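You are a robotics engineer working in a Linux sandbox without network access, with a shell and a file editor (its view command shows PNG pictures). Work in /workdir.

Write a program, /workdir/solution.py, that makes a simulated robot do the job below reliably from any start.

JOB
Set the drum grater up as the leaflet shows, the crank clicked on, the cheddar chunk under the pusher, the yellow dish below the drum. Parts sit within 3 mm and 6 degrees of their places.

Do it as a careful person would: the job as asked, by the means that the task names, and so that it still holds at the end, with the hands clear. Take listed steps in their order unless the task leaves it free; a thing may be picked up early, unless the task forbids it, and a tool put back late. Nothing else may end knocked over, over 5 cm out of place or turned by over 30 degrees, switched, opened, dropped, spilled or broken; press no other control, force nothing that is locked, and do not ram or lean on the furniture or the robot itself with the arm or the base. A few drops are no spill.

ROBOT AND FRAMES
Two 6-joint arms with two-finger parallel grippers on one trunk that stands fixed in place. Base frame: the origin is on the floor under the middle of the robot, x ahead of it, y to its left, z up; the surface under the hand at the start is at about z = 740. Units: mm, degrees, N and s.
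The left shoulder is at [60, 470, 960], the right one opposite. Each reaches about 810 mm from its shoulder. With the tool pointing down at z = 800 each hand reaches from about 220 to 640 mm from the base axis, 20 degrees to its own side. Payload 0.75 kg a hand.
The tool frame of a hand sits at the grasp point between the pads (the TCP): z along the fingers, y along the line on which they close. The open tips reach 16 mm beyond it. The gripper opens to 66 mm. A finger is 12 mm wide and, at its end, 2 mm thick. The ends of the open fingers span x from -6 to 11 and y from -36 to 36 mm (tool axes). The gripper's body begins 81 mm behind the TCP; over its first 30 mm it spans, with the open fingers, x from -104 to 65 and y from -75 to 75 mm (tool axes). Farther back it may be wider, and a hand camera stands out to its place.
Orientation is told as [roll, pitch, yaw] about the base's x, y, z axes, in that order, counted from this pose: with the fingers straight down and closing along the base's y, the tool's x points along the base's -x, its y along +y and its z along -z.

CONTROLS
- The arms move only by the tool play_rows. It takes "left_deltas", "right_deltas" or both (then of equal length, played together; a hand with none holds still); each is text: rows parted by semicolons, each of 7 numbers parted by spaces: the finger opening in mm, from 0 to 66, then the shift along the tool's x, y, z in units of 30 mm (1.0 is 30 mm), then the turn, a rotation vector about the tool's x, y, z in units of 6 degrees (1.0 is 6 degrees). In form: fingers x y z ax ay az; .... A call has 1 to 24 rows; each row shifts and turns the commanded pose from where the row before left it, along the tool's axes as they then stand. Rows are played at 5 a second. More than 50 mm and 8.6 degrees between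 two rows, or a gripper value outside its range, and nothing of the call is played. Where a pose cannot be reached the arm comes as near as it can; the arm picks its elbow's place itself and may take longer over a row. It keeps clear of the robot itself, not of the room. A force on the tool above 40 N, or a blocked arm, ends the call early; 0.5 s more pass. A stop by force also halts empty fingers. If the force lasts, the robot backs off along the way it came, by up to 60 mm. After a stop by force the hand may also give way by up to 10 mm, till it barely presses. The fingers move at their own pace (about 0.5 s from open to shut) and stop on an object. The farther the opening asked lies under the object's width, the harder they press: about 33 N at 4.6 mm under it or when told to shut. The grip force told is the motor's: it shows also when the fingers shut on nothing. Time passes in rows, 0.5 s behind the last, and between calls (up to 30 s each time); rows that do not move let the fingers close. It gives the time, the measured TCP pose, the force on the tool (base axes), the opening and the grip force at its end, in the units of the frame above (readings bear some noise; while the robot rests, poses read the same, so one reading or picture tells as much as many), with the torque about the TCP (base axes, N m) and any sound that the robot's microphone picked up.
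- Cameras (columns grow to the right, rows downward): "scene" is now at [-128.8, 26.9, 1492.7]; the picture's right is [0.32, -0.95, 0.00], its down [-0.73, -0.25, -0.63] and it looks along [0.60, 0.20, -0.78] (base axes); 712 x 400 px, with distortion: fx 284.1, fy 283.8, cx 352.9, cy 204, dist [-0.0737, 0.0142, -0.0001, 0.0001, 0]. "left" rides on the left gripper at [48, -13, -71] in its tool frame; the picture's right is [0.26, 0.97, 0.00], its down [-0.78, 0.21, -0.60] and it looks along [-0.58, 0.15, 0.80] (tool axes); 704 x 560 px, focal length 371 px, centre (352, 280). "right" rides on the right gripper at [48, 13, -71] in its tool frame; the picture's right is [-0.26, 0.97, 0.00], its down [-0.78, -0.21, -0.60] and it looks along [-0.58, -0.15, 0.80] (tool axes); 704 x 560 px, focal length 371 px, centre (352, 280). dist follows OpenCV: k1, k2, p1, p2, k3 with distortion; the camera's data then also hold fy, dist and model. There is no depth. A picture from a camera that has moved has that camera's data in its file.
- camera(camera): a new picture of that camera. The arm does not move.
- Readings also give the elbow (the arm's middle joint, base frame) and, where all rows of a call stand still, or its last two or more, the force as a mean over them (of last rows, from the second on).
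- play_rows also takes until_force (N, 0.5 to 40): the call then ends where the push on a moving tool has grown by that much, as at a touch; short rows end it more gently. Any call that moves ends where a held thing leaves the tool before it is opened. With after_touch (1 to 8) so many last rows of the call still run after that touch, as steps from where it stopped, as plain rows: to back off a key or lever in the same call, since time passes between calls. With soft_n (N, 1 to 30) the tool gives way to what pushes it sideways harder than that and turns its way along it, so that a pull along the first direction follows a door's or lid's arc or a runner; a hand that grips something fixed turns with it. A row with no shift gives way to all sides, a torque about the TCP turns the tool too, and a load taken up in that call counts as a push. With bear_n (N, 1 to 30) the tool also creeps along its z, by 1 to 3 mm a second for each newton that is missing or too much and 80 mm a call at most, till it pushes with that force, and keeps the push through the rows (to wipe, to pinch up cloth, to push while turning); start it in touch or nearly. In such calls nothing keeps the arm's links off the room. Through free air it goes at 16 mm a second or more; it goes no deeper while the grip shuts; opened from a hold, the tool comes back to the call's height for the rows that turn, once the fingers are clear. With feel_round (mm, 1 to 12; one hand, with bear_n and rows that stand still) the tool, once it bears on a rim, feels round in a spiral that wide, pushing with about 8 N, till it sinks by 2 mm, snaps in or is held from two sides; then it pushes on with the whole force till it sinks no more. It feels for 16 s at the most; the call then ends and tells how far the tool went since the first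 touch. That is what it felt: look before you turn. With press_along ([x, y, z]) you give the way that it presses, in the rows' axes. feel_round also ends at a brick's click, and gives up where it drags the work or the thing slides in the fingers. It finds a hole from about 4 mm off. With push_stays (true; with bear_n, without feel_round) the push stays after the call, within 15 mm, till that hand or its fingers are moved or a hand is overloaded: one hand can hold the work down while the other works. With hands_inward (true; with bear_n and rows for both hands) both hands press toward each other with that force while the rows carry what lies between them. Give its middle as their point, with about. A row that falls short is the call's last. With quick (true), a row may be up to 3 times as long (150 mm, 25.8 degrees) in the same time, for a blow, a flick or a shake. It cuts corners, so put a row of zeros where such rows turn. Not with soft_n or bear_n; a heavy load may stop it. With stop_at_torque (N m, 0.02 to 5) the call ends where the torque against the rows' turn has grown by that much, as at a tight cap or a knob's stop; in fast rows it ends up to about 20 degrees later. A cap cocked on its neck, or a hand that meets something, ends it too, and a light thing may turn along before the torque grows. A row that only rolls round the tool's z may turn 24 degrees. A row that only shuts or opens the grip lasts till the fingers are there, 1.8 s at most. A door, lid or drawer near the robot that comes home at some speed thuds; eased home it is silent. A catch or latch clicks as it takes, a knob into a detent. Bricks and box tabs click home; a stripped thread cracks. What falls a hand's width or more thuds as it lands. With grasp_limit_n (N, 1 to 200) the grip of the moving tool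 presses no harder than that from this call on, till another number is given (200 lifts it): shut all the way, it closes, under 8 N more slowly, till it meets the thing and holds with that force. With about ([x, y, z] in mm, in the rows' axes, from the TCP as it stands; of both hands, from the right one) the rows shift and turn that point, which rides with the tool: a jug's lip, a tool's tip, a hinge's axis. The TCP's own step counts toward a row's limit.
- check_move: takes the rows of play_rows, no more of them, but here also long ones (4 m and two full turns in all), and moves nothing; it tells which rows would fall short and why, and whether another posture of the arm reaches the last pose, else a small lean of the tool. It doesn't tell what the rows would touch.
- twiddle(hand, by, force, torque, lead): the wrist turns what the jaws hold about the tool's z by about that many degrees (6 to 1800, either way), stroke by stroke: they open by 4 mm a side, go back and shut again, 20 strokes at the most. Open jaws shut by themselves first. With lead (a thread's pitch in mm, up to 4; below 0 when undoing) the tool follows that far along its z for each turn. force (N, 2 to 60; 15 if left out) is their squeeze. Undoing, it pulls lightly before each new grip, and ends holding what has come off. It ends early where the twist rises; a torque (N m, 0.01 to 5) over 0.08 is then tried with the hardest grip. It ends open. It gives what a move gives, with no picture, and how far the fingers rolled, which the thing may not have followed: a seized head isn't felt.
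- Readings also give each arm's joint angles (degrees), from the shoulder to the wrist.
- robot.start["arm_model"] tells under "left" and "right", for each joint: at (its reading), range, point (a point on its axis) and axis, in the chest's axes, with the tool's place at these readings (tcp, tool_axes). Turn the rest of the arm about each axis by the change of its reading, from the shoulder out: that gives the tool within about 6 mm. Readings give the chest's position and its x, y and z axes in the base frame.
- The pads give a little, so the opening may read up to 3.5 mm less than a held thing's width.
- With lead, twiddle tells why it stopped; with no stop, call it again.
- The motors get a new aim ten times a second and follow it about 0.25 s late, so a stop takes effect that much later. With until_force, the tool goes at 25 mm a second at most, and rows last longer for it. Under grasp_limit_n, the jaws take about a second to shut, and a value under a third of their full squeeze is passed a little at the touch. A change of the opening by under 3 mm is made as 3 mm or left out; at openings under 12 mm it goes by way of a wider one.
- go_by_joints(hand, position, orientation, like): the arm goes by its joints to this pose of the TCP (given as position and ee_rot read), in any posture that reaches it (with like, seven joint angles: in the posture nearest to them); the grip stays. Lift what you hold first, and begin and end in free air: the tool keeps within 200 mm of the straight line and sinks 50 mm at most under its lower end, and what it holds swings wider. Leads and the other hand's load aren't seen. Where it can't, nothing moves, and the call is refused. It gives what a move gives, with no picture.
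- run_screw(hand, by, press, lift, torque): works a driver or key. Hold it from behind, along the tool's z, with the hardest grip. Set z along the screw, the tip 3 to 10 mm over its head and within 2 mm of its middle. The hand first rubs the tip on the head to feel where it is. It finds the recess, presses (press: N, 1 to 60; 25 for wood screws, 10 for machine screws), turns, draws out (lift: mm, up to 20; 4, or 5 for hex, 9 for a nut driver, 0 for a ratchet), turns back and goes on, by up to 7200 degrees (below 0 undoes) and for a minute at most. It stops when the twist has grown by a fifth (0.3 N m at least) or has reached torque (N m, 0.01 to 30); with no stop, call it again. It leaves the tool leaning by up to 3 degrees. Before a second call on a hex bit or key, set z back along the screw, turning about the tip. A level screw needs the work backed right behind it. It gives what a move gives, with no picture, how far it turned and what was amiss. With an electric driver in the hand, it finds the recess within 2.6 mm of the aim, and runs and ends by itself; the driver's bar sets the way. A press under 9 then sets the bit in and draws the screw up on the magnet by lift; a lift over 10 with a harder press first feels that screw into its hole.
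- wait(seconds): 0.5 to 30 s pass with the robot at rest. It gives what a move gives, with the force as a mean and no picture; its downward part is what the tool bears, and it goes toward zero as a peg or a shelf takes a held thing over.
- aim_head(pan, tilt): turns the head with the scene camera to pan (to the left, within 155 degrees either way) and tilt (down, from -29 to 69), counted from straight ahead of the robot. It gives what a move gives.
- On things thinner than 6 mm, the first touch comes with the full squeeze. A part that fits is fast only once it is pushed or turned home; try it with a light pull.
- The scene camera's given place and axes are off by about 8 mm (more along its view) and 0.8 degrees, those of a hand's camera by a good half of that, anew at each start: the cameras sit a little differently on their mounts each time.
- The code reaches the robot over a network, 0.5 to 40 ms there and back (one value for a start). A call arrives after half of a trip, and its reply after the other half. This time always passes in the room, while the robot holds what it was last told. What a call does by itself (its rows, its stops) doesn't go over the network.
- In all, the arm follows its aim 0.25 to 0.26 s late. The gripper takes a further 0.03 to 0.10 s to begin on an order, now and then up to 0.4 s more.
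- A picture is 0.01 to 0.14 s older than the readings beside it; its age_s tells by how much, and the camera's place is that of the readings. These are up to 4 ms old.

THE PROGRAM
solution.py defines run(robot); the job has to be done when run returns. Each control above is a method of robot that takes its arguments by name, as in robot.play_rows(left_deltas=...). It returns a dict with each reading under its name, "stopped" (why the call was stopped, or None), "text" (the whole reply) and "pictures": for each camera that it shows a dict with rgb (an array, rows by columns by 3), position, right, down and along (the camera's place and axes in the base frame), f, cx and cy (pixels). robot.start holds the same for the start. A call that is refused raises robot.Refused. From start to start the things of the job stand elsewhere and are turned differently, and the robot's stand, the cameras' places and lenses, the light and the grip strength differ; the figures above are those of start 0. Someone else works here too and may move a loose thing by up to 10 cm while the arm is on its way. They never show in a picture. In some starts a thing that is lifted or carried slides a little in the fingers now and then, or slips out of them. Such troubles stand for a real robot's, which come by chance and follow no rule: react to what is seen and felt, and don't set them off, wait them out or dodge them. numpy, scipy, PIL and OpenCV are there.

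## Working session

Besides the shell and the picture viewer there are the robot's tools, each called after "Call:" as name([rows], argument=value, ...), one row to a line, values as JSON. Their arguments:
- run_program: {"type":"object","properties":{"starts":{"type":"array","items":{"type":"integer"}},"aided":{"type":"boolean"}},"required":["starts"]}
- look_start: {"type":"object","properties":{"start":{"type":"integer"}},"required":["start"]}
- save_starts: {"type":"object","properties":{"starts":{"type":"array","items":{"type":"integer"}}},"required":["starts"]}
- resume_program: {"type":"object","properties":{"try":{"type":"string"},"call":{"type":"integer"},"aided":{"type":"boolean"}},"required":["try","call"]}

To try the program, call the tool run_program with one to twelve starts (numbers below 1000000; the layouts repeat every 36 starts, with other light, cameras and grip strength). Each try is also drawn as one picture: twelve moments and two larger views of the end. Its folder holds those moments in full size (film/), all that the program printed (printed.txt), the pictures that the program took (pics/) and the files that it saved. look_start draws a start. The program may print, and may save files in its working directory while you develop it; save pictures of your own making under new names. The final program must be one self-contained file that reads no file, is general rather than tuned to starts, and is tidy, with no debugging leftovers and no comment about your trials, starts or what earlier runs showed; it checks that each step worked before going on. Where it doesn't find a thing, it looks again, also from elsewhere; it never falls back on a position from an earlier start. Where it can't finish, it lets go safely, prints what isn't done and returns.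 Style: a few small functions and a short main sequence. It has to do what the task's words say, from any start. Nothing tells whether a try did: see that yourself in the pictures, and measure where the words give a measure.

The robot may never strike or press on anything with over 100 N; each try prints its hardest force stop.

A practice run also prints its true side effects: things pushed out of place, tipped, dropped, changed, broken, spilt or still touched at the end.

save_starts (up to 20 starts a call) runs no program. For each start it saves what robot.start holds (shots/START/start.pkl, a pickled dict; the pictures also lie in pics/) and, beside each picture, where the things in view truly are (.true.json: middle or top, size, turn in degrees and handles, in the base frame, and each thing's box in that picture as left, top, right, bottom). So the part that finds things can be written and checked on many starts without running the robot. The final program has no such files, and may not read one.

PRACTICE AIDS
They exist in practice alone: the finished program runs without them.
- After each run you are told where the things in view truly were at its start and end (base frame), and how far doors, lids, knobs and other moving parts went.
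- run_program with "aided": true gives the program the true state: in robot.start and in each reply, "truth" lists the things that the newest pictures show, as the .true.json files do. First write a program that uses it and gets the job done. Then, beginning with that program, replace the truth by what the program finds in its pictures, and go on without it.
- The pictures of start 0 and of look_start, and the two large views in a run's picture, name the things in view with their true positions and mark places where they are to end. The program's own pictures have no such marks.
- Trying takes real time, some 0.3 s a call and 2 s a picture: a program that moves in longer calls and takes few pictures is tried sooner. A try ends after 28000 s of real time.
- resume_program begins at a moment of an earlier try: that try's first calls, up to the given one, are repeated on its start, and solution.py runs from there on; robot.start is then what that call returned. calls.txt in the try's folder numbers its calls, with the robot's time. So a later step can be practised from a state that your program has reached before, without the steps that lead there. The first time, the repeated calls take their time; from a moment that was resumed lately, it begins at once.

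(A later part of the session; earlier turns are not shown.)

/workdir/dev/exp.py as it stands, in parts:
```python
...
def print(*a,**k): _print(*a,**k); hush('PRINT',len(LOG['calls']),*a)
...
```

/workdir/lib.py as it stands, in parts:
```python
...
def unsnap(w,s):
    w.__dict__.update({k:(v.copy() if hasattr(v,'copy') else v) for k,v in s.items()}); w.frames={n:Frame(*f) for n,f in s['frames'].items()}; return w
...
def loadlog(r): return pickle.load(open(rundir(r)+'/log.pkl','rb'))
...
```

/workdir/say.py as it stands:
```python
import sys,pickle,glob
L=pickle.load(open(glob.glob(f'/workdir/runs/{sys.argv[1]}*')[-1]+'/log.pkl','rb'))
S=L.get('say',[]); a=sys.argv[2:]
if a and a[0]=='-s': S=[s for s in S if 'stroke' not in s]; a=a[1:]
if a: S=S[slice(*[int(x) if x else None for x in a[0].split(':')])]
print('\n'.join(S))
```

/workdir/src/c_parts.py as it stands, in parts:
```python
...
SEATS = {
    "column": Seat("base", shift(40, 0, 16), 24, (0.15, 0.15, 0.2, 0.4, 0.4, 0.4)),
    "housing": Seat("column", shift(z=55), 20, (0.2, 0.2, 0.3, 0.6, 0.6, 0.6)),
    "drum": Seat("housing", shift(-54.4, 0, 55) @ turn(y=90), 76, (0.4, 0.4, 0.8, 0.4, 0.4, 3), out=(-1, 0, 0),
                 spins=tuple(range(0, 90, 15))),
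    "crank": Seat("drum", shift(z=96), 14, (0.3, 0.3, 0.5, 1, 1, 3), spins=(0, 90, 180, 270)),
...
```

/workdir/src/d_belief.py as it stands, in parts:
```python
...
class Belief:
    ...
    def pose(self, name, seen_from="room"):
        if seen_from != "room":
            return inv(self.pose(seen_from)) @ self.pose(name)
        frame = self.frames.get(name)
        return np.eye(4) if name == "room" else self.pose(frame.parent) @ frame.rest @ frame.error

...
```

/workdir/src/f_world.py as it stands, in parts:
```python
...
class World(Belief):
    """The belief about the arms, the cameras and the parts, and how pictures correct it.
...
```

Call:
run_program(starts=[72,73,74,81])

```text
start 72: the program ran to its end; ended at 978 s after 475 calls; force stops 0; side effects: none; picture: runs/028_start72/film.png
truly, at the start (base frame, mm): grater base middle [551.0, -9.0, 760.0], turned 99.0 degrees; grater column middle [348.0, -106.0, 777.0], turned 136.0 degrees; grater housing middle [582.0, 184.0, 790.0], turned 103.0 degrees; shredding drum middle [433.0, -71.0, 795.0], turned 1.0 degrees; cheddar chunk middle [615.0, -249.0, 761.0], turned 172.0 degrees; feed chute middle [494.0, -252.0, 770.0], turned -68.0 degrees; food pusher middle [570.0, -191.0, 773.0], turned 180.0 degrees; yellow dish middle [406.0, 197.0, 761.0], turned -33.0 degrees; grater crank middle [347.0, -199.0, 752.0], turned 104.0 degrees
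truly, at the end (base frame, mm): grater base middle [551.0, -9.0, 760.0], turned 99.0 degrees; grater column middle [544.0, 30.0, 793.0], turned 99.0 degrees; grater housing middle [545.0, 30.0, 861.0], turned 99.0 degrees; shredding drum middle [544.0, 30.0, 865.0], turned 10.0 degrees; cheddar chunk middle [544.0, 31.0, 914.0], turned 99.0 degrees; feed chute middle [544.0, 31.0, 930.0], turned 99.0 degrees; food pusher middle [543.0, 31.0, 968.0], turned 99.0 degrees; yellow dish middle [559.0, -58.0, 777.0], turned -42.0 degrees; grater crank middle [533.0, 92.0, 831.0], turned -170.0 degrees; yellow mailer right inner wall middle [441.0, 427.0, 741.0], turned to 0.0 degrees (shut 90.0, open 0.0); cinnamon tin middle [485.0, 320.0, 748.0], turned 0.0 degrees; yellow mailer right wall top middle [441.0, 459.0, 741.0], turned to 0.0 degrees (shut 90.0, open 0.0); yellow mailer right outer wall middle [441.0, 492.0, 741.0], turned to -0.0 degrees (shut 90.0, open 0.0); yellow mailer right front ear middle [358.0, 501.0, 741.0], turned to -0.0 degrees (shut 90.0, open 0.0); yellow mailer right back ear middle [523.0, 501.0, 741.0], turned to 0.0 degrees (shut 90.0, open 0.0); yellow mailer middle [441.0, 610.0, 741.0], turned -90.0 degrees
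truly, parts that move: yellow mailer right inner wall turns from 90 (shut) to 0 (open) degrees: 0 at the start, 0 to 0 on the way, 0 at the end; yellow mailer right wall top turns from 90 (shut) to 0 (open) degrees: 0 at the start, 0 to 0 on the way, 0 at the end; yellow mailer right outer wall turns from 90 (shut) to 0 (open) degrees: -0 at the start, -0 to -0 on the way, -0 at the end; yellow mailer right front ear turns from 90 (shut) to 0 (open) degrees: -0 at the start, -0 to -0 on the way, -0 at the end; yellow mailer right back ear turns from 90 (shut) to 0 (open) degrees: 0 at the start, 0 to 0 on the way, 0 at the end; yellow mailer front wall turns from 90 (shut) to 0 (open) degrees: 0 at the start, 0 to 0 on the way, 0 at the end; yellow mailer right lid wing turns from 90 (shut) to 0 (open) degrees: 0 at the start, 0 to 0 on the way, 0 at the end
Looking again: the crank does not sit right.

start 73: the program ran to its end; ended at 1126 s after 547 calls; force stops 0; side effects: none; picture: runs/028_start73/film.png
truly, at the start (base frame, mm): grater base middle [549.0, -22.0, 760.0], turned -84.0 degrees; grater column middle [354.0, 157.0, 777.0], turned -64.0 degrees; grater housing middle [558.0, 200.0, 790.0], turned -60.0 degrees; shredding drum middle [406.0, -11.0, 795.0], turned -11.0 degrees; cheddar chunk middle [355.0, -172.0, 761.0], turned -59.0 degrees; feed chute middle [520.0, -180.0, 770.0], turned 23.0 degrees; food pusher middle [319.0, -77.0, 773.0], turned 166.0 degrees; yellow dish middle [382.0, 303.0, 761.0], turned -5.0 degrees; grater crank middle [616.0, -220.0, 752.0], turned 111.0 degrees; cinnamon tin middle [485.0, 320.0, 748.0], turned 0.0 degrees
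truly, at the end (base frame, mm): grater base middle [548.0, -22.0, 760.0], turned -84.0 degrees; grater column middle [552.0, -62.0, 793.0], turned -85.0 degrees; grater housing middle [552.0, -62.0, 861.0], turned -86.0 degrees; shredding drum middle [553.0, -63.0, 865.0], turned 4.0 degrees; cheddar chunk middle [554.0, -63.0, 914.0], turned -86.0 degrees; feed chute middle [553.0, -63.0, 930.0], turned -86.0 degrees; food pusher middle [554.0, -63.0, 968.0], turned 94.0 degrees; yellow dish middle [545.0, 27.0, 778.0], turned -118.0 degrees; grater crank middle [559.0, -127.0, 831.0], turned 6.0 degrees; yellow mailer right inner wall middle [441.0, 427.0, 741.0], turned to 0.0 degrees (shut 90.0, open 0.0); cinnamon tin middle [485.0, 320.0, 748.0], turned 0.0 degrees; yellow mailer right wall top middle [441.0, 459.0, 741.0], turned to 0.0 degrees (shut 90.0, open 0.0); yellow mailer right outer wall middle [441.0, 492.0, 741.0], turned to -0.0 degrees (shut 90.0, open 0.0); yellow mailer right front ear middle [358.0, 501.0, 741.0], turned to -0.0 degrees (shut 90.0, open 0.0); yellow mailer right back ear middle [523.0, 501.0, 741.0], turned to 0.0 degrees (shut 90.0, open 0.0); yellow mailer middle [441.0, 610.0, 741.0], turned -90.0 degrees
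truly, parts that move: yellow mailer right inner wall turns from 90 (shut) to 0 (open) degrees: 0 at the start, 0 to 0 on the way, 0 at the end; yellow mailer right wall top turns from 90 (shut) to 0 (open) degrees: 0 at the start, 0 to 0 on the way, 0 at the end; yellow mailer right outer wall turns from 90 (shut) to 0 (open) degrees: -0 at the start, -0 to -0 on the way, -0 at the end; yellow mailer right front ear turns from 90 (shut) to 0 (open) degrees: -0 at the start, -0 to -0 on the way, -0 at the end; yellow mailer right back ear turns from 90 (shut) to 0 (open) degrees: 0 at the start, 0 to 0 on the way, 0 at the end; yellow mailer front wall turns from 90 (shut) to 0 (open) degrees: 0 at the start, 0 to 0 on the way, 0 at the end; yellow mailer right lid wing turns from 90 (shut) to 0 (open) degrees: 0 at the start, 0 to 0 on the way, 0 at the end
Looking again: the crank does not sit right.
Looking again: stopped in row 13 (left hand): the held thing left the tool; the commanded pose is now the measured one.
Looking again: cannot make out the dish.

start 74: the program ran to its end; ended at 1530 s after 586 calls; force stops 0; side effects: none; picture: runs/028_start74/film.png
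truly, at the start (base frame, mm): grater base middle [530.0, 141.0, 760.0], turned 94.0 degrees; grater column middle [391.0, 38.0, 777.0], turned -13.0 degrees; grater housing middle [541.0, 327.0, 790.0], turned -136.0 degrees; shredding drum middle [379.0, 144.0, 795.0], turned -59.0 degrees; cheddar chunk middle [574.0, -14.0, 761.0], turned -144.0 degrees; feed chute middle [302.0, -73.0, 770.0], turned 70.0 degrees; food pusher middle [397.0, -160.0, 773.0], turned 174.0 degrees; yellow dish middle [318.0, 355.0, 761.0], turned -83.0 degrees; grater crank middle [486.0, -71.0, 752.0], turned -94.0 degrees; cinnamon tin middle [435.0, 420.0, 748.0], turned 0.0 degrees
truly, at the end (base frame, mm): grater base middle [532.0, 141.0, 760.0], turned 94.0 degrees; grater column middle [308.0, 33.0, 777.0], turned -151.0 degrees; grater housing middle [541.0, 327.0, 790.0], turned -136.0 degrees; shredding drum middle [379.0, 144.0, 795.0], turned -59.0 degrees; cheddar chunk middle [369.0, -1.0, 761.0], turned -74.0 degrees; feed chute middle [302.0, -73.0, 770.0], turned 70.0 degrees; food pusher middle [397.0, -160.0, 773.0], turned 174.0 degrees; yellow dish middle [318.0, 355.0, 761.0], turned -83.0 degrees; grater crank middle [573.0, -135.0, 752.0], turned 164.0 degrees; cinnamon tin middle [435.0, 420.0, 748.0], turned 0.0 degrees; yellow mailer right inner wall middle [391.0, 527.0, 741.0], turned to 0.0 degrees (shut 90.0, open 0.0); yellow mailer right wall top middle [391.0, 559.0, 741.0], turned to 0.0 degrees (shut 90.0, open 0.0); yellow mailer right outer wall middle [391.0, 592.0, 741.0], turned to -0.0 degrees (shut 90.0, open 0.0); yellow mailer right back ear middle [473.0, 601.0, 741.0], turned to 0.0 degrees (shut 90.0, open 0.0); yellow mailer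 right front ear middle [308.0, 601.0, 741.0], turned to -0.0 degrees (shut 90.0, open 0.0); yellow mailer right lid wing middle [556.0, 611.0, 741.0], turned to 0.0 degrees (shut 90.0, open 0.0)
truly, parts that move: yellow mailer right inner wall turns from 90 (shut) to 0 (open) degrees: 0 at the start, 0 to 0 on the way, 0 at the end; yellow mailer right wall top turns from 90 (shut) to 0 (open) degrees: 0 at the start, 0 to 0 on the way, 0 at the end; yellow mailer right outer wall turns from 90 (shut) to 0 (open) degrees: -0 at the start, -0 to -0 on the way, -0 at the end; yellow mailer right back ear turns from 90 (shut) to 0 (open) degrees: 0 at the start, 0 to 0 on the way, 0 at the end; yellow mailer right front ear turns from 90 (shut) to 0 (open) degrees: -0 at the start, -0 to -0 on the way, -0 at the end; yellow mailer right lid wing turns from 90 (shut) to 0 (open) degrees: 0 at the start, 0 to 0 on the way, 0 at the end
Looking again: the fingers missed the base.
Looking again: the fingers missed the base.
Looking again: the fingers missed the base.
Looking again: the fingers missed the base.
Looking again: the fingers missed the base.
Looking again: the fingers missed the base.
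Looking again: the fingers missed the base.
Looking again: the fingers missed the base.
Looking again: the fingers missed the base.
Looking again: the fingers missed the base.
Looking again: the fingers missed the base.
Looking again: the fingers missed the base.
Looking again: the fingers missed the base.
Looking again: the fingers missed the base.
Looking again: the fingers missed the base.
Looking again: the fingers missed the base.
Not done: column, housing, drum, crank, cheddar, chute, pusher, dish

start 81: the program ran to its end; ended at 175 s after 64 calls; force stops 0; side effects: none; picture: runs/028_start81/film.png
truly, at the start (base frame, mm): grater base middle [589.0, -6.0, 760.0], turned 0.0 degrees; grater column middle [487.0, 115.0, 777.0], turned -38.0 degrees; grater housing middle [405.0, 102.0, 790.0], turned -112.0 degrees; shredding drum middle [622.0, 280.0, 795.0], turned -91.0 degrees; cheddar chunk middle [374.0, 9.0, 761.0], turned 16.0 degrees; feed chute middle [408.0, -67.0, 770.0], turned -14.0 degrees; food pusher middle [525.0, -171.0, 773.0], turned -170.0 degrees; yellow dish middle [429.0, 275.0, 761.0], turned 111.0 degrees; grater crank middle [669.0, -133.0, 752.0], turned 88.0 degrees
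truly, at the end (base frame, mm): grater base middle [589.0, -6.0, 760.0], turned 0.0 degrees; grater column middle [567.0, 172.0, 777.0], turned 14.0 degrees; grater housing middle [405.0, 102.0, 790.0], turned -112.0 degrees; shredding drum middle [622.0, 280.0, 795.0], turned -91.0 degrees; cheddar chunk middle [374.0, 9.0, 761.0], turned 16.0 degrees; feed chute middle [408.0, -67.0, 770.0], turned -14.0 degrees; food pusher middle [525.0, -171.0, 773.0], turned -170.0 degrees; yellow dish middle [429.0, 275.0, 761.0], turned 111.0 degrees; grater crank middle [669.0, -133.0, 752.0], turned 88.0 degrees; cinnamon tin middle [535.0, 420.0, 748.0], turned 0.0 degrees; leaflet middle [839.0, 49.0, 873.0], turned -82.0 degrees; yellow mailer right inner wall middle [490.0, 527.0, 741.0], turned to 0.0 degrees (shut 90.0, open 0.0); yellow mailer right wall top middle [490.0, 559.0, 741.0], turned to 0.0 degrees (shut 90.0, open 0.0); yellow mailer right outer wall middle [490.0, 592.0, 741.0], turned to -0.0 degrees (shut 90.0, open 0.0); yellow mailer right back ear middle [572.0, 602.0, 741.0], turned to 0.0 degrees (shut 90.0, open 0.0); yellow mailer right lid wing middle [656.0, 612.0, 741.0], turned to 0.0 degrees (shut 90.0, open 0.0)
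truly, parts that move: yellow mailer right inner wall turns from 90 (shut) to 0 (open) degrees: 0 at the start, 0 to 0 on the way, 0 at the end; yellow mailer right wall top turns from 90 (shut) to 0 (open) degrees: 0 at the start, 0 to 0 on the way, 0 at the end; yellow mailer right front ear turns from 90 (shut) to 0 (open) degrees: -0 at the start, -0 to -0 on the way, -0 at the end; yellow mailer right outer wall turns from 90 (shut) to 0 (open) degrees: -0 at the start, -0 to -0 on the way, -0 at the end; yellow mailer right back ear turns from 90 (shut) to 0 (open) degrees: 0 at the start, 0 to 0 on the way, 0 at the end; yellow mailer right lid wing turns from 90 (shut) to 0 (open) degrees: 0 at the start, 0 to 0 on the way, 0 at the end; yellow mailer front wall turns from 90 (shut) to 0 (open) degrees: 0 at the start, 0 to 0 on the way, 0 at the end
solution.py:2145: RuntimeWarning: invalid value encountered in arccos
  def tiltof(M): return int(np.degrees(np.arccos(-M[2,2])))
Traceback (most recent call last):
  File "solution.py", line 2128, in run
    try: dev(spy)
         ~~~^^^^^
  File "solution.py", line 2175, in dev
    def dev(robot): main_run(robot)
                    ~~~~~~~~^^^^^^^
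  File "solution.py", line 2081, in run
    if not set_up_grater(rig):
           ~~~~~~~~~~~~~^^^^^
  File "solution.py", line 2070, in set_up_grater
    prepare(rig)
    ~~~~~~~^^^^^
  File "solution.py", line 1891, in prepare
    moved.append(make_room(rig, ghosts, blockers))
                 ~~~~~~~~~^^^^^^^^^^^^^^^^^^^^^^^
  File "solution.py", line 1867, in make_room
    set_aside(rig, name, ghosts)
    ~~~~~~~~~^^^^^^^^^^^^^^^^^^^
  File "solution.py", line 1650, in set_aside
    move = plan_aside(rig.world, name, ghosts, rig.held(name))
  File "solution.py", line 2137, in g
    r=f(*a,**k); after(r,*a,**k); return r
                 ~~~~~^^^^^^^^^^
  File "solution.py", line 2146, in planned
    def planned(T,w,n,*a,**k): hush('plan',n,T.side,T.index,'tilt',tiltof(w.pose(n)@T.grasp.pose),tiltof(T.pose@T.grasp.pose),'w',T.grasp.width,'sk',T.grasp.skew,'at',f1(T.grasp.pose[:3,3]),'to',T.pose[:3,3].round())
                                                                                                  ~~~~~~^^^^^^^^^^^^^^^^^^^^^
  File "solution.py", line 2145, in tiltof
    def tiltof(M): return int(np.degrees(np.arccos(-M[2,2])))
                          ~~~^^^^^^^^^^^^^^^^^^^^^^^^^^^^^^^^
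ValueError: cannot convert float NaN to integer
```

```bash
cd /workdir; sed -i 's/np.arccos(-M\[2,2\])/np.arccos(np.clip(-M[2,2],-1,1))/' dev/exp.py; ls runs/028_start72 runs/028_start72/film; python3 say.py 028_start72 | cut -c1-200
```

```text
runs/028_start72:
calls.txt
film
film.png
log.pkl
pics
printed.txt
solution.py

runs/028_start72/film:
00_0s.png
01_35s.png
02_91s.png
03_118s.png
04_173s.png
05_250s.png
06_347s.png
07_478s.png
08_651s.png
09_767s.png
10_898s.png
11_978s.png
parts {'base': ('roo', 553, -18, 740), 'housing': ('roo', 587, 176, 740), 'dish': ('roo', 411, 190, 740), 'drum': ('roo', 436, -78, 740), 'crank': ('roo', 334, -244, 752), 'cheddar': ('roo', 616, -258
[24 t=69] == survey
plan column left 0 tilt 30 29 w 26 sk 0 at 4.6 0.0 59.0 to [548.  21. 756.]
 [34] hold column True 24.9 q0.63 0.2 -0.1 0.2 0.2 0.2 -0.2
 [38] hold column True 24.9 q0.65 0.2 -0.1 0.1 0.3 0.0 -0.3
[38 t=118] == fetched column
 [42] lined -1.3 -0.4 37.4 -0.7 0.4 -0.5 sd 0.4 0.8 0.3 0.7 0.4 0.4
  [47] stroke 21.1 F0: 0.6 -0.7 19.0 -0.0 0.2 0.1 | 2.5 -2.8 -1.5
  [48] stroke 14.0 F0: -0.2 -0.9 15.0 -0.0 0.1 -0.2 | -1.5 0.9 -0.1
  [49] stroke 10.0 F0: -0.1 -0.9 11.1 0.1 0.1 -0.2 | 8.2 -6.1 0.7
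  [50] stroke 6.1 F0: 0.0 -1.0 4.6 0.1 0.1 0.1 | 9.3 -7.0 -0.4
  [51] stroke -0.4 F0: -0.0 -0.8 0.5 -0.0 0.2 -0.1 | 6.5 -4.2 0.5
 [52] hold column True 24.9 q0.77 0.3 -0.2 0.1 0.5 0.0 0.1
 [56] seated column -0.0 -0.0 0.1 0.1 0.0 -0.1
[56 t=146] == column
  turn housing lead 26
plan housing left 0 tilt 59 59 w 41.6 sk 0 at 4.6 -0.0 99.1 to [548.  22. 811.]
 [72] hold housing True 41.4 q0.97 0.7 -0.2 -0.8 -0.1 0.4 -0.7
 [74] hold housing True 41.4 q0.98 0.8 -0.2 -0.7 -0.1 0.5 -0.6
[74 t=183] == fetched housing
 [78] lined -1.3 -3.3 33.3 -0.7 0.8 0.4 sd 0.3 0.6 0.3 0.4 0.3 0.4
  [81] stroke 17.2 F0: -1.3 -0.8 20.8 -0.0 0.3 0.2 | -1.5 0.5 -1.5
  [82] stroke 15.8 F2.5: -0.2 -0.7 13.7 0.0 -0.2 0.2 | 11.5 -6.8 -3.3
  [83] stroke 8.7 F0: -0.8 0.4 11.2 -0.1 0.1 -0.1 | -0.1 -0.4 -3.3
  [84] stroke 6.2 F2.5: 2.0 1.1 3.6 0.4 -0.2 -0.1 | -3.9 3.1 -1.8
  [85] stroke -1.0 F0: 1.0 -0.3 0.8 0.3 0.0 0.2 | -4.4 2.6 -1.8
 [86] hold housing True 41.4 q0.99 0.6 -0.1 -0.8 -0.2 0.3 -0.5
 [90] seated housing 0.0 -0.0 -0.1 -0.1 -0.1 -0.1
[90 t=214] == housing
  turn drum lead 5
  turn drum lead 11
  turn drum lead 27
plan drum right 70 tilt 59 29 w 55.6 sk 0 at -4.4 -1.2 74.1 to [341.  51. 768.]
 [109] hold drum True 54.6 q0.86 -1.1 0.2 0.1 0.2 -0.0 -0.3
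 [112] hold drum True 54.6 q0.81 -1.0 0.3 0.2 0.0 0.1 -0.2
[117 t=271] == down
plan drum right 3 tilt 12 60 w 55.6 sk 0 at -8.7 -5.0 7.0 to [555. -31. 866.]
 [128] hold drum True 54.3 q0.65 0.6 0.2 -2.8 -0.0 0.4 -0.5
 [131] hold drum True 54.3 q0.77 1.7 0.1 -3.4 -0.0 2.5 -0.4
[131 t=295] == fetched drum
 [135] lined 0.4 0.7 -83.6 -0.2 -0.3 0.1 sd 0.5 0.4 0.3 0.3 0.3 1.1
  [140] stroke 73.8 F0: -1.3 -0.4 -72.8 -0.0 -0.1 -0.1 | 4.2 2.7 -1.7
  [141] stroke 67.8 F0: -1.4 -0.6 -68.6 -0.2 0.2 -0.0 | 0.1 -1.6 0.0
  [142] stroke 63.6 F0: -2.1 0.7 -63.8 0.2 0.3 0.1 | -0.9 -1.6 -2.1
  [143] stroke 58.8 F0: -2.1 0.5 -58.3 -0.1 0.0 0.2 | -2.3 -1.9 -1.3
  [144] stroke 53.3 F0: -2.1 0.6 -53.1 0.1 0.1 0.0 | -1.9 -1.9 -2.5
  [145] stroke 48.1 F0: -1.8 -0.7 -48.6 -0.2 0.1 0.1 | 0.4 0.7 -2.5
  [146] stroke 43.6 F0: -1.2 0.8 -43.8 0.1 0.1 0.1 | -1.2 -0.6 -1.0
  [147] stroke 38.8 F0: -1.7 0.2 -39.9 -0.2 0.3 0.4 | -4.3 -5.8 -1.6
  [148] stroke 34.9 F0: -1.6 -1.0 -34.7 -0.1 0.0 -0.0 | -0.3 0.1 -0.8
  [149] stroke 29.7 F0: -1.0 -1.2 -29.2 -0.1 0.0 -0.0 | 3.2 1.9 -1.0
  [150] stroke 24.2 F0: -2.3 0.7 -24.3 0.1 0.2 0.0 | -0.7 -1.3 -2.7
  [151] stroke 19.3 F0: -1.8 -0.1 -17.4 0.3 -0.1 0.0 | 4.4 8.2 -3.9
  [152] stroke 12.4 F0: -2.1 0.4 -11.5 0.0 -0.1 0.1 | 1.1 1.6 -3.7
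  [153] stroke 6.5 F0: -1.9 -0.5 -5.7 0.0 0.2 0.2 | 0.3 -0.7 -2.3
  [154] stroke 0.7 F0: -1.0 -1.0 -1.0 -0.1 0.2 -0.0 | 1.8 2.4 -2.7
  [155] stroke -1.0 F0: -0.2 -0.8 -0.7 -0.2 0.3 -0.0 | 2.1 1.4 -0.3
 [156] hold drum True 54.3 q0.78 1.3 0.0 -3.3 0.2 3.7 -0.5
 [160] seated drum -0.1 -0.1 -2.3 -0.0 0.0 -0.2
[160 t=342] == drum
  turn drum lead 93
plan crank right 127 tilt 26 59 w 22.0 sk 0 at 68.2 6.3 41.1 to [378.  73. 740.]
 [176] hold crank True 20.4 q0.92 -1.0 0.1 -0.7 0.1 -0.4 0.2
 [179] hold crank True 20.4 q0.87 -0.8 0.1 -1.1 0.0 -1.2 0.2
[184 t=391] == down
plan crank left 1 tilt 30 60 w 24.2 sk 0 at -6.6 -0.0 17.4 to [542.  62. 865.]
 [195] hold crank True 23.0 q0.89 -0.3 0.0 0.3 0.6 0.3 -0.6
 [198] hold crank True 23.0 q0.96 -0.2 -0.0 0.2 0.8 -0.3 -0.2
[198 t=418] == fetched crank
 [202] lined 1.8 -0.7 20.8 0.2 0.2 1.1 sd 0.4 0.4 0.3 0.5 0.3 1.6
guide drum right 0 tilt 63 sk 0
  [216] stroke 11.8 F0: -0.8 -0.2 13.5 -0.1 -0.1 -0.0 | -0.8 0.7 -1.8
  [217] stroke 8.5 F0: -1.2 -1.3 8.8 -0.2 0.1 -0.1 | 3.7 -0.9 -0.5
  [218] stroke 3.8 F0: -0.5 -1.2 5.2 0.2 0.0 -0.0 | 1.3 -0.4 -3.1
  [219] stroke 0.2 F0: -1.3 -1.2 2.3 0.0 0.0 -0.1 | -9.3 4.0 -1.3
  [220] stroke -1.0 F2.5: -1.2 -0.7 2.6 0.2 0.3 -0.0 | -2.7 2.4 -1.8
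  [221] stroke -1.0 F5: -1.5 -0.7 1.9 0.0 -0.1 -0.2 | -4.5 3.3 -2.4
 [222] hold crank True 23.0 q0.95 -0.0 -0.0 -0.1 0.9 -0.4 -0.1
[227] TEXT None heard: snap
PRINT 234 Looking again: the crank does not sit right.
parts {'base': ('roo', 554, -18, 740), 'housing': ('col', 549, 22, 811), 'dish': ('roo', 410, 189, 740), 'drum': ('hou', 556, -34, 866), 'crank': ('dru', 542, 62, 865), 'cheddar': ('roo', 616, -258, 7
[259 t=554] == survey
plan cheddar right 0 tilt 60 60 w 38 sk 0 at 0.0 4.6 39.1 to [548.  21. 894.]
 [269] hold cheddar True 37.8 q0.87 0.5 0.1 -1.3 0.4 -1.5 0.2
 [272] hold cheddar True 37.8 q0.68 2.7 0.1 -1.0 0.6 -0.9 0.0
[272 t=581] == fetched cheddar
 [277] lined -0.7 -3.8 31.7 -3.7 -0.7 0.7 sd 0.3 0.4 0.2 0.6 0.4 0.6
  [280] stroke 15.1 F0: -0.9 2.6 10.0 0.7 0.3 0.1 | -4.1 -6.0 -2.5
  [281] stroke 5.0 F0: 0.3 1.4 5.1 0.2 0.1 0.2 | 1.8 3.9 -0.4
  [282] stroke 0.1 F0: -1.1 2.5 1.1 0.4 0.0 -0.0 | -6.6 -8.7 -1.9
  [283] stroke -1.0 F0: 0.5 1.7 0.4 0.1 -0.0 0.5 | 1.7 3.8 -0.3
 [284] hold cheddar True 37.8 q0.93 3.7 0.3 0.1 -0.1 -7.9 -0.2
 [288] seated cheddar -0.1 -0.1 -1.0 -6.1 1.9 1.9
[288 t=605] == cheddar
plan chute right 50 tilt 15 15 w 40.9 sk 0 at -1.9 -0.0 50.6 to [362.   0. 740.]
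 [299] hold chute True 39.8 q0.85 -0.3 0.0 -1.1 -0.0 -0.4 0.1
 [302] hold chute True 39.8 q0.66 0.4 -0.1 -0.4 -0.4 -1.5 0.1
[307 t=641] == down
plan chute left 1 tilt 60 60 w 40.9 sk 0 at -2.0 0.0 50.6 to [548.  22. 900.]
 [318] hold chute True 39.8 q0.82 -0.3 -0.1 -1.0 -0.2 -0.8 -0.2
 [320] hold chute True 39.8 q0.74 -0.6 -0.1 -1.2 -0.2 -1.3 -0.3
[320 t=665] == fetched chute
 [324] lined 0.8 -0.2 46.4 -0.0 0.2 -0.2 sd 0.5 0.4 0.3 0.3 0.5 0.4
  [329] stroke 34.5 F0: 0.1 0.8 31.5 -0.2 0.3 -0.1 | 0.3 -0.1 -2.1
  [330] stroke 26.5 F0: 0.2 0.9 26.4 -0.1 -0.0 0.0 | 6.4 -3.1 -0.7
  [331] stroke 21.4 F0: 0.7 -0.4 21.7 -0.4 0.0 0.4 | -3.4 2.2 -2.1
  [332] stroke 16.7 F0: 3.0 -0.2 20.9 -0.3 -0.6 0.0 | 5.4 -3.7 2.1
  [333] stroke 15.9 F2.5: 3.8 -1.6 20.9 0.1 -0.4 -0.2 | 1.1 -1.4 1.3
  [334] stroke 15.9 F5: 5.1 -2.7 20.4 0.0 -0.4 -0.3 | 4.1 -3.4 2.2
 [335] hold chute True 39.8 q0.81 -0.6 -0.1 -1.2 -0.1 -0.9 -0.4
 [336] DRAWN OUT chute
  [343] stroke 33.4 F0: -1.2 0.1 31.4 -0.3 0.2 0.0 | -5.3 2.6 -2.3
  [344] stroke 26.4 F0: -0.9 2.2 23.3 -0.0 0.2 0.5 | 8.0 -3.7 -1.5
  [345] stroke 18.3 F0: 0.4 0.2 21.7 -0.3 -0.3 0.3 | -2.2 0.2 1.0
  [346] stroke 16.7 F2.5: 1.7 -0.7 21.6 0.3 -0.4 -0.0 | 5.8 -3.5 1.4
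  [347] stroke 16.6 F5: 3.5 -2.1 20.4 -0.1 -0.3 -0.0 | -0.2 -1.3 2.9
  [348] stroke 15.4 F5: -0.9 0.5 13.8 0.2 0.4 0.0 | 2.6 -1.5 0.4
  [349] stroke 8.8 F0: -0.9 0.6 5.8 -0.2 0.4 0.2 | -1.6 1.4 -1.7
  [350] stroke 0.8 F0: 0.1 -0.1 1.4 -0.1 0.0 0.0 | -4.3 2.4 -0.7
  [351] stroke -1.0 F0: 0.5 0.3 0.8 -0.2 -0.1 0.2 | -7.4 4.4 -1.1
 [352] hold chute True 39.8 q0.77 -0.6 -0.2 -1.2 -0.0 -0.9 -0.4
 [356] seated chute -0.0 0.0 0.2 -0.1 0.1 0.1
[356 t=736] == chute
guide crank left 0 tilt 29 sk 0
turned 1.873181301541837
[372 t=770] == turned
plan pusher right 1 tilt 74 74 w 52.0 sk 0 at -0.0 -7.9 66.2 to [548.  21. 936.]
 [383] hold pusher True 50.7 q0.99 -0.1 0.0 1.3 -0.1 0.2 -0.0
 [386] hold pusher True 50.7 q0.99 -0.1 0.0 1.2 -0.0 -0.0 0.0
[386 t=800] == fetched pusher
 [391] lined 3.3 1.2 34.8 0.1 0.2 0.6 sd 0.6 0.4 0.3 0.4 0.4 0.5
  [396] stroke 24.3 F0: -0.6 -0.3 20.9 -0.3 -0.1 0.1 | -1.3 -2.9 -2.8
  [397] stroke 15.9 F0: -0.8 -0.1 13.6 -0.3 -0.3 0.2 | -1.4 -0.8 -2.2
  [398] stroke 8.6 F0: -0.2 -0.1 5.2 -0.3 -0.1 -0.0 | 1.0 1.5 -2.6
  [399] stroke 0.2 F0: -1.2 0.5 0.7 -0.0 -0.0 0.2 | 2.9 5.9 -0.6
 [400] hold pusher True 50.7 q0.99 0.0 0.1 1.1 -0.6 0.1 -0.2
 [404] seated pusher 0.3 -0.3 -1.0 -2.1 0.1 -0.4
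[404 t=826] == pusher
plan dish left 18 tilt 18 18 w 4 sk 0 at 4.7 40.9 38.9 to [362.   0. 740.]
 [415] hold dish True 3.6 q0.91 0.3 0.6 0.6 -0.3 -0.7 0.5
 [417] hold dish True 3.6 q0.93 0.2 0.7 1.0 -0.2 -0.9 0.5
[422 t=857] == down
plan dish right 13 tilt 46 46 w 4 sk 0 at -40.0 -9.9 39.9 to [561. -67. 756.]
 [433] hold dish True 4.5 q0.61 -0.6 -0.2 -0.8 1.2 -1.3 -1.2
 [435] hold dish True 4.5 q0.64 -0.5 -0.1 -0.5 1.3 -1.9 -1.2
[435 t=879] == fetched dish
 [440] lined -0.6 2.2 13.1 0.5 0.2 0.2 sd 0.3 0.3 0.2 0.3 0.3 1.1
  [445] stroke 2.2 F0: 0.3 -0.5 0.6 -0.0 0.1 -0.2 | 1.3 1.0 -1.9
 [446] hold dish True 4.5 q0.70 -0.6 -0.0 -1.0 1.6 -2.5 -1.3
 [450] seated dish 0.2 -0.7 0.1 0.1 0.0 0.5
[450 t=902] == dish
parts {'base': ('roo', 553, -18, 740), 'housing': ('col', 548, 21, 811), 'dish': ('bas', 561, -67, 756), 'drum': ('hou', 555, -34, 866), 'crank': ('dru', 542, 61, 866), 'cheddar': ('hou', 547, 22, 893
[475 t=978] == survey
```

```bash
cd /workdir && python3 say.py 028_start73 -s | cut -c1-200; cat > t.py <<'E'
from lib import *
for r,ns in (('028_start72',(215,260)),('028_start73',(215,270))):
    L=loadlog(r)
    for k,p in enumerate(L['pics']):
        if ns[0]<=p['n']<=ns[1]:
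            w=unsnap(World(),p['world'])
            print(p['n'],p['camera'],w.frames['crank'].parent,w.frames['drum'].parent,w.pose('crank','drum')[:3,3]-[0,0,96],(w.pose('drum','housing')-SEATS['drum'].pose)[:3,3],[f'{n[:3]}{q:.2f}' for kk,n,q,_ in L['tracks'] if kk==k and q is not None and n in('crank','drum','housing')])
E
python3 t.py
```

```text
parts {'base': ('roo', 554, -25, 740), 'housing': ('roo', 564, 198, 740), 'dish': ('roo', 388, 302, 740), 'drum': ('roo', 412, -13, 740), 'crank': ('roo', 613, -263, 753), 'cheddar': ('roo', 360, -175
[24 t=70] == survey
plan column right 1 tilt 60 60 w 30 sk 0 at 0.0 2.0 61.6 to [558. -65. 756.]
 [36] hold column True 29.0 q0.98 3.6 -0.6 1.6 1.2 -0.8 -0.3
 [38] hold column True 29.0 q0.94 3.6 -0.8 1.4 1.6 -0.9 0.0
[38 t=108] == fetched column
 [42] lined 5.3 0.6 34.1 0.4 -0.5 0.3 sd 0.6 0.4 0.3 0.5 0.3 0.4
 [53] hold column True 28.8 q0.85 3.8 -0.4 1.3 1.7 -2.4 0.9
 [57] seated column -0.0 -0.0 0.3 0.1 -0.1 0.2
[57 t=142] == column
  turn housing lead 43
plan housing left 0 tilt 74 75 w 41.6 sk 0 at -6.0 0.0 97.7 to [558. -65. 811.]
 [69] hold housing True 41.4 q0.97 1.0 0.1 0.0 -0.2 0.3 0.2
 [71] hold housing True 41.4 q0.98 0.9 0.1 0.0 -0.2 0.2 0.2
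[71 t=168] == fetched housing
 [75] lined -2.0 2.6 29.0 0.3 -0.2 0.2 sd 0.4 0.4 0.3 0.3 0.3 0.3
 [84] hold housing True 41.4 q0.98 0.9 0.1 0.1 -0.3 0.4 0.2
 [88] seated housing 0.0 -0.0 -0.4 -0.0 0.1 0.0
[88 t=199] == housing
  turn drum lead 6
  turn drum lead 16
plan drum left 261 tilt 59 33 w 55.6 sk 0 at 4.6 -0.0 74.1 to [351.  67. 768.]
 [106] hold drum True 54.8 q0.89 -1.7 0.2 0.4 -0.1 0.0 0.2
 [109] hold drum True 54.8 q0.83 -2.0 0.2 0.6 -0.1 -0.1 0.2
[114 t=248] == down
plan drum left 2 tilt 45 47 w 55.6 sk 0 at 8.9 2.4 -0.9 to [552. -11. 866.]
 [125] hold drum True 54.6 q0.71 -1.8 0.1 1.3 -0.1 0.4 -0.1
 [128] hold drum True 54.6 q0.79 -1.2 0.2 0.9 -0.2 0.7 -0.1
[128 t=274] == fetched drum
 [132] lined -0.5 3.7 -82.3 -0.1 0.6 -0.1 sd 0.4 0.5 0.3 0.4 0.3 1.0
 [151] hold drum True 54.6 q0.82 -1.0 0.2 0.6 -0.5 1.1 -0.4
 [155] seated drum -0.3 0.1 0.2 0.1 0.1 -0.0
[155 t=318] == drum
  turn drum lead 91
plan crank right 22 tilt 4 4 w 9.0 sk 0 at 31.0 10.0 4.5 to [367. -35. 752.]
 [171] hold crank True 7.8 q0.91 0.9 0.2 -3.8 -0.1 -0.0 0.2
 [174] hold crank True 7.8 q0.87 0.8 0.2 -4.0 -0.3 -0.5 0.0
[179 t=362] == down
plan crank left 60 tilt 41 45 w 22.0 sk 0 at 68.2 4.2 42.5 to [355.  26. 740.]
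 [191] hold crank True 20.6 q0.83 1.0 0.1 0.1 -0.5 -0.1 0.5
 [193] hold crank True 20.6 q0.99 1.0 0.1 -0.0 -0.6 -0.7 0.6
[198 t=396] == down
plan crank right 2 tilt 15 75 w 24.2 sk 0 at -5.0 -0.0 19.0 to [ 562. -107.  865.]
 [209] hold crank True 22.9 q0.76 -1.2 0.1 0.2 0.2 0.9 -0.3
 [213] hold crank True 22.9 q0.90 1.3 0.1 1.1 -0.4 -2.8 -0.1
[213 t=428] == fetched crank
 [218] lined -3.2 0.8 20.0 -0.2 -0.9 -1.3 sd 0.4 0.4 0.3 0.5 0.3 1.5
guide drum left 0 tilt 55 sk 0
 [238] hold crank True 22.9 q0.86 1.8 0.0 1.7 -0.7 -1.8 0.1
[242] TEXT None heard: snap
PRINT 249 Looking again: the crank does not sit right.
parts {'base': ('roo', 554, -25, 740), 'housing': ('col', 558, -65, 811), 'dish': ('roo', 388, 301, 740), 'drum': ('hou', 552, -10, 866), 'crank': ('dru', 562, -107, 866), 'cheddar': ('roo', 360, -175
[274 t=560] == survey
guide crank right 0 tilt 47 sk 0
turned 2.9948098774230933
[286 t=584] == turned
plan cheddar right 1 tilt 59 60 w 30 sk 0 at -4.6 0.0 39.1 to [557. -65. 894.]
 [296] hold cheddar True 29.8 q0.78 -1.0 0.2 -0.6 1.0 -0.3 0.3
 [298] hold cheddar True 29.8 q0.89 -1.0 0.3 -0.6 1.3 -0.3 0.3
[298 t=606] == fetched cheddar
 [302] lined -0.2 -1.0 23.6 -0.1 0.5 0.3 sd 0.3 0.4 0.2 0.4 0.5 0.4
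 [310] hold cheddar True 29.8 q0.89 -0.8 0.4 -0.7 1.3 0.2 0.2
 [314] seated cheddar 0.1 0.2 -1.2 -2.4 -0.1 0.0
[314 t=628] == cheddar
plan chute right 0 tilt 59 60 w 48.9 sk 0 at -0.0 -2.0 50.6 to [558. -66. 900.]
 [326] hold chute True 47.9 q0.80 0.7 0.0 -0.3 0.3 -0.9 -0.1
 [329] hold chute True 47.9 q0.77 0.7 0.1 -0.6 0.4 -0.3 -0.1
[329 t=656] == fetched chute
 [334] lined 0.1 -0.2 44.9 0.2 -0.2 0.3 sd 0.4 0.4 0.2 0.4 0.3 0.4
 [344] hold chute True 47.9 q0.84 0.9 0.1 -0.3 0.4 -0.4 -0.1
 [348] seated chute 0.2 0.0 0.0 -0.0 -0.1 0.3
[348 t=684] == chute
plan pusher right 1 tilt 59 60 w 52.0 sk 0 at 0.0 9.3 62.9 to [558. -66. 936.]
 [362] hold pusher True 50.6 q0.63 -4.6 0.0 -0.5 -0.3 4.9 -0.4
 [366] hold pusher False 50.6 q0.94 -7.5 0.2 4.0 -0.2 7.1 -0.3
plan pusher right 1 tilt 55 53 w 52.0 sk 0 at 0.1 7.7 72.3 to [558. -66. 936.]
 [368] hold pusher True 50.6 q0.96 -7.8 0.2 4.4 -0.3 7.1 -0.2
[368 t=726] == fetched pusher
 [372] lined -0.2 -0.5 34.5 -0.1 0.1 0.2 sd 0.5 0.3 0.3 0.3 0.4 0.4
 [381] hold pusher True 50.6 q1.00 -7.8 0.1 4.5 -0.4 6.9 -0.3
 [385] seated pusher 0.3 0.1 -0.8 -1.9 -0.2 0.3
[385 t=750] == pusher
guide crank right 0 tilt 46 sk 0
turned 1.6280548543525744
[401 t=785] == turned
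plan dish left 13 tilt 32 31 w 4 sk 0 at 38.9 -13.1 37.5 to [550.  25. 756.]
 [413] hold dish True 4.2 q0.86 -0.2 0.1 2.0 -0.8 -0.2 -0.5
[414] TEXT stopped in row 13 (left hand): the held thing left the tool; the commanded pose is now the measured one stopped in row 13 (left hand): the held thing left the tool; the commanded pose is no
PRINT 414 Looking again: stopped in row 13 (left hand): the held thing left the tool; the commanded pose is now the measured one.
 [415] hold dish True 0.0 q0.00 -0.2 0.1 2.0 -0.8 -0.2 -0.5
plan dish left 8 tilt 8 32 w 4 sk 0 at 39.1 -13.9 39.3 to [362.   0. 740.]
 [417] hold dish True 0.0 q0.00 -0.2 0.1 2.0 -0.8 -0.2 -0.5
[422 t=821] == down
parts {'base': ('roo', 554, -25, 740), 'housing': ('col', 558, -65, 811), 'dish': ('roo', 469, 224, 740), 'drum': ('hou', 554, -11, 866), 'crank': ('dru', 562, -107, 865), 'cheddar': ('hou', 558, -65,
[445 t=888] == survey
plan dish left 10 tilt 46 46 w 4 sk 0 at 41.0 -4.4 39.9 to [549.  25. 756.]
 [454] hold dish True 4.6 q0.58 0.4 0.3 1.1 0.9 -0.9 -0.7
 [457] hold dish True 2.9 q0.57 -0.8 0.2 0.3 1.2 -0.7 -1.1
[457 t=913] == fetched dish
PRINT 464 Looking again: cannot make out the dish.
 [465] hold dish True 2.9 q0.71 -2.1 0.1 0.4 1.2 -2.7 -1.4
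plan dish left 6 tilt 45 43 w 4 sk 0 at 40.7 -2.9 39.1 to [362.   0. 740.]
 [468] hold dish True 2.7 q0.57 -3.5 -0.0 -0.5 1.4 -1.0 -1.7
[473 t=943] == down
parts {'base': ('roo', 554, -25, 740), 'housing': ('col', 558, -65, 811), 'dish': ('roo', 371, 15, 740), 'drum': ('hou', 554, -11, 866), 'crank': ('dru', 562, -107, 865), 'cheddar': ('hou', 558, -65, 
[496 t=1011] == survey
plan dish left 7 tilt 31 31 w 4 sk 0 at -8.2 40.2 37.5 to [549.  25. 756.]
 [506] hold dish True 4.4 q0.96 -0.3 0.8 -0.4 0.6 0.2 -0.0
 [508] hold dish True 4.4 q1.00 -0.2 1.0 -0.7 0.6 0.5 -0.0
[508 t=1032] == fetched dish
 [512] lined -2.6 -1.4 14.7 -0.3 0.3 -0.2 sd 0.4 0.4 0.3 0.3 0.3 0.9
 [519] hold dish True 4.4 q1.00 0.2 1.1 -1.0 1.5 1.0 0.3
 [523] seated dish 0.1 2.1 0.3 0.4 -0.4 0.7
[523 t=1053] == dish
parts {'base': ('roo', 554, -25, 740), 'housing': ('col', 558, -65, 811), 'dish': ('bas', 551, 25, 756), 'drum': ('hou', 554, -11, 866), 'crank': ('dru', 562, -107, 866), 'cheddar': ('hou', 558, -65, 
[547 t=1126] == survey
222 left left right [ 0.66 -1.47  1.85] [-4.24 -0.46  0.03] ['cra0.95']
233 right drum housing [0. 0. 0.] [0. 0. 0.] ['dru0.79', 'hou0.79']
234 left drum housing [-0. -0.  0.] [-1.37  0.33 -0.07] ['cra0.91', 'hou0.90']
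239 scene drum housing [-0.05  0.03  2.81] [-1.48  0.34 -0.09] ['hou0.57', 'dru0.75', 'cra0.79']
241 left drum housing [-0.05  0.03  2.81] [-1.48  0.34 -0.09] ['hou0.67', 'dru0.76', 'cra0.84']
243 left drum housing [-0.05  0.03  2.81] [-1.48  0.34 -0.09] ['hou0.86', 'dru0.85', 'cra0.86']
247 left drum housing [-0.05  0.03  2.81] [-1.48  0.34 -0.09] ['hou0.63', 'cra0.82']
251 right drum housing [-0.05  0.03  2.81] [-1.48  0.34 -0.09] ['hou0.55', 'dru0.64', 'cra0.66']
253 right drum housing [-0.05  0.03  2.81] [-1.48  0.34 -0.09] ['hou0.84', 'dru0.45', 'cra0.95']
257 right drum housing [-0.05  0.03  2.81] [-1.48  0.34 -0.09] ['hou0.76', 'dru0.74', 'cra0.66']
217 left right housing [ 3.8  -0.56 20.29] [ 0.62 -0.12 -0.33] ['dru0.81', 'cra0.87', 'hou0.76']
218 right right housing [ 3.27 -0.42 19.92] [ 0.61 -0.07 -0.29] ['cra0.95', 'hou0.95']
221 left right housing [ 3.26 -0.72 20.22] [ 0.66 -0.06 -0.27] ['dru0.73', 'hou0.81']
223 left right housing [ 3.29 -0.66 20.27] [ 0.56 -0.08 -0.34] ['dru0.78', 'hou0.97']
229 left right left [ 2.6   0.54 20.32] [0.14 0.14 0.38] ['dru0.77', 'hou0.95']
230 right right left [ 2.83  1.1  20.72] [-0.02  0.29  0.64] ['hou0.94', 'cra0.95']
238 right right left [1.08 1.53 1.63] [-2.59  4.21  1.44] ['cra0.86']
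248 left drum housing [ 0. -0.  0.] [0. 0. 0.] ['dru0.76', 'cra0.73', 'hou0.79']
249 right drum housing [-0.06  0.09  3.74] [-1.29  0.02 -0.22] ['cra0.99', 'hou0.94']
254 scene drum housing [0.11 0.3  3.59] [-1.44 -0.25  0.04] ['hou0.49', 'dru0.57', 'cra0.58']
256 left drum housing [0.11 0.3  3.59] [-1.44 -0.25  0.04] ['hou0.66', 'dru0.74']
258 left drum housing [0.11 0.3  3.59] [-1.44 -0.25  0.04] ['hou0.82', 'dru0.73']
262 left drum housing [0.11 0.3  3.59] [-1.44 -0.25  0.04] ['hou0.67', 'dru0.73']
266 right drum housing [0.11 0.3  3.59] [-1.44 -0.25  0.04] ['hou0.72', 'dru0.93', 'cra0.96']
268 right drum housing [0.11 0.3  3.59] [-1.44 -0.25  0.04] ['hou0.92', 'dru0.65']
```

```bash
cd /workdir && python3 show.py 028_start73 248,249,266,268 crank 500 2
```

```text
(no output)
```

View /workdir/v/a.png

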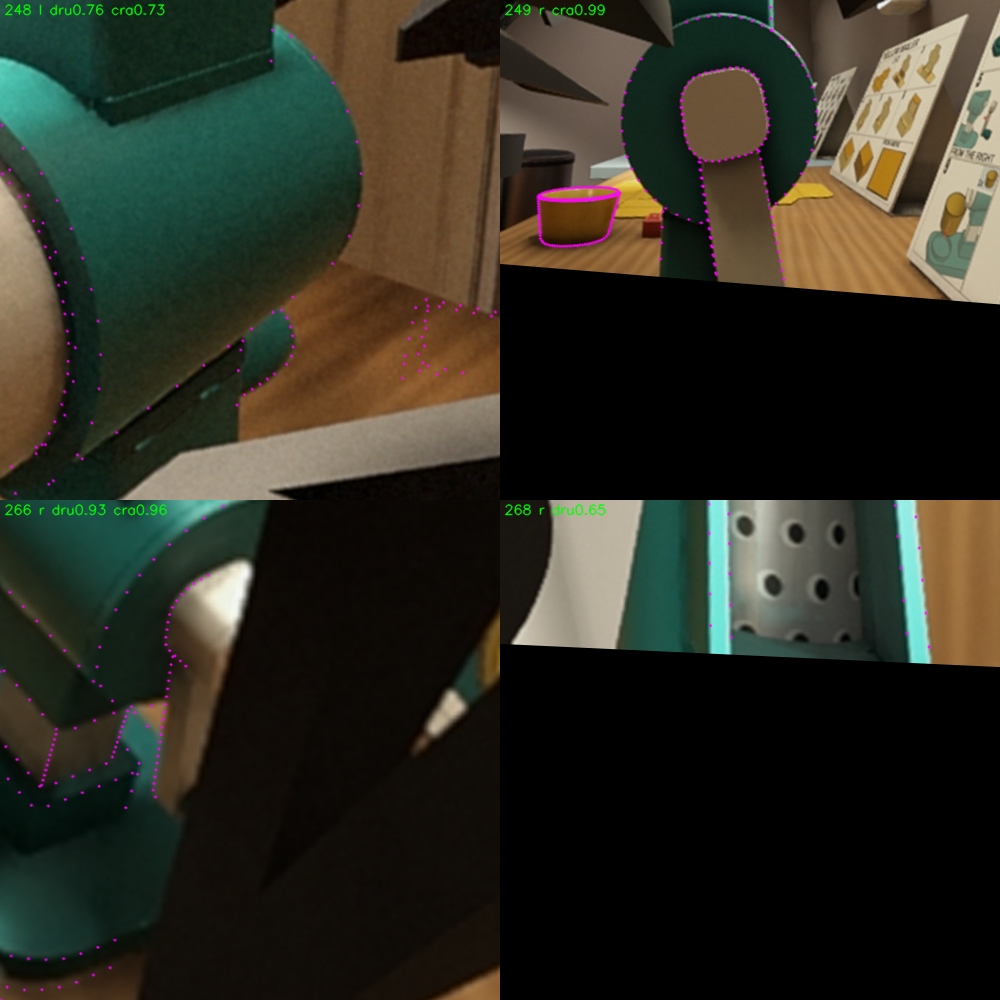

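```bash
cd /workdir && python3 show.py 028_start73 l | awk '$1>=413 && $1<=468' | grep -v scene | sed 's/\(bas\|hou\|dru\|cra\|che\|pus\|col\|chu\)[01]\...//g' | tr -s ' ' | tr '\n' ';'; python3 show.py 028_start73 413,415,454,457,460,462,464,465,506 - 280 3
```

```text
413 left dis0.86;415 left dis0.17 dis0.23;417 left ;422 left dis0.06;427 left dis0.21 dis0.90 dis0.29 ;429 left dis0.15 ;433 left dis0.89 dis0.47 ;437 right dis0.10 dis0.72 dis0.46 ;439 right dis0.14 dis0.88 dis0.29 ;443 right dis0.73 dis0.44 ;447 left dis0.94 ;449 left dis0.97 ;454 left dis0.58;457 left dis0.57;460 right dis0.26 ;462 right dis0.25 ;464 right dis0.27 ;465 left dis0.71;468 left dis0.57;
```

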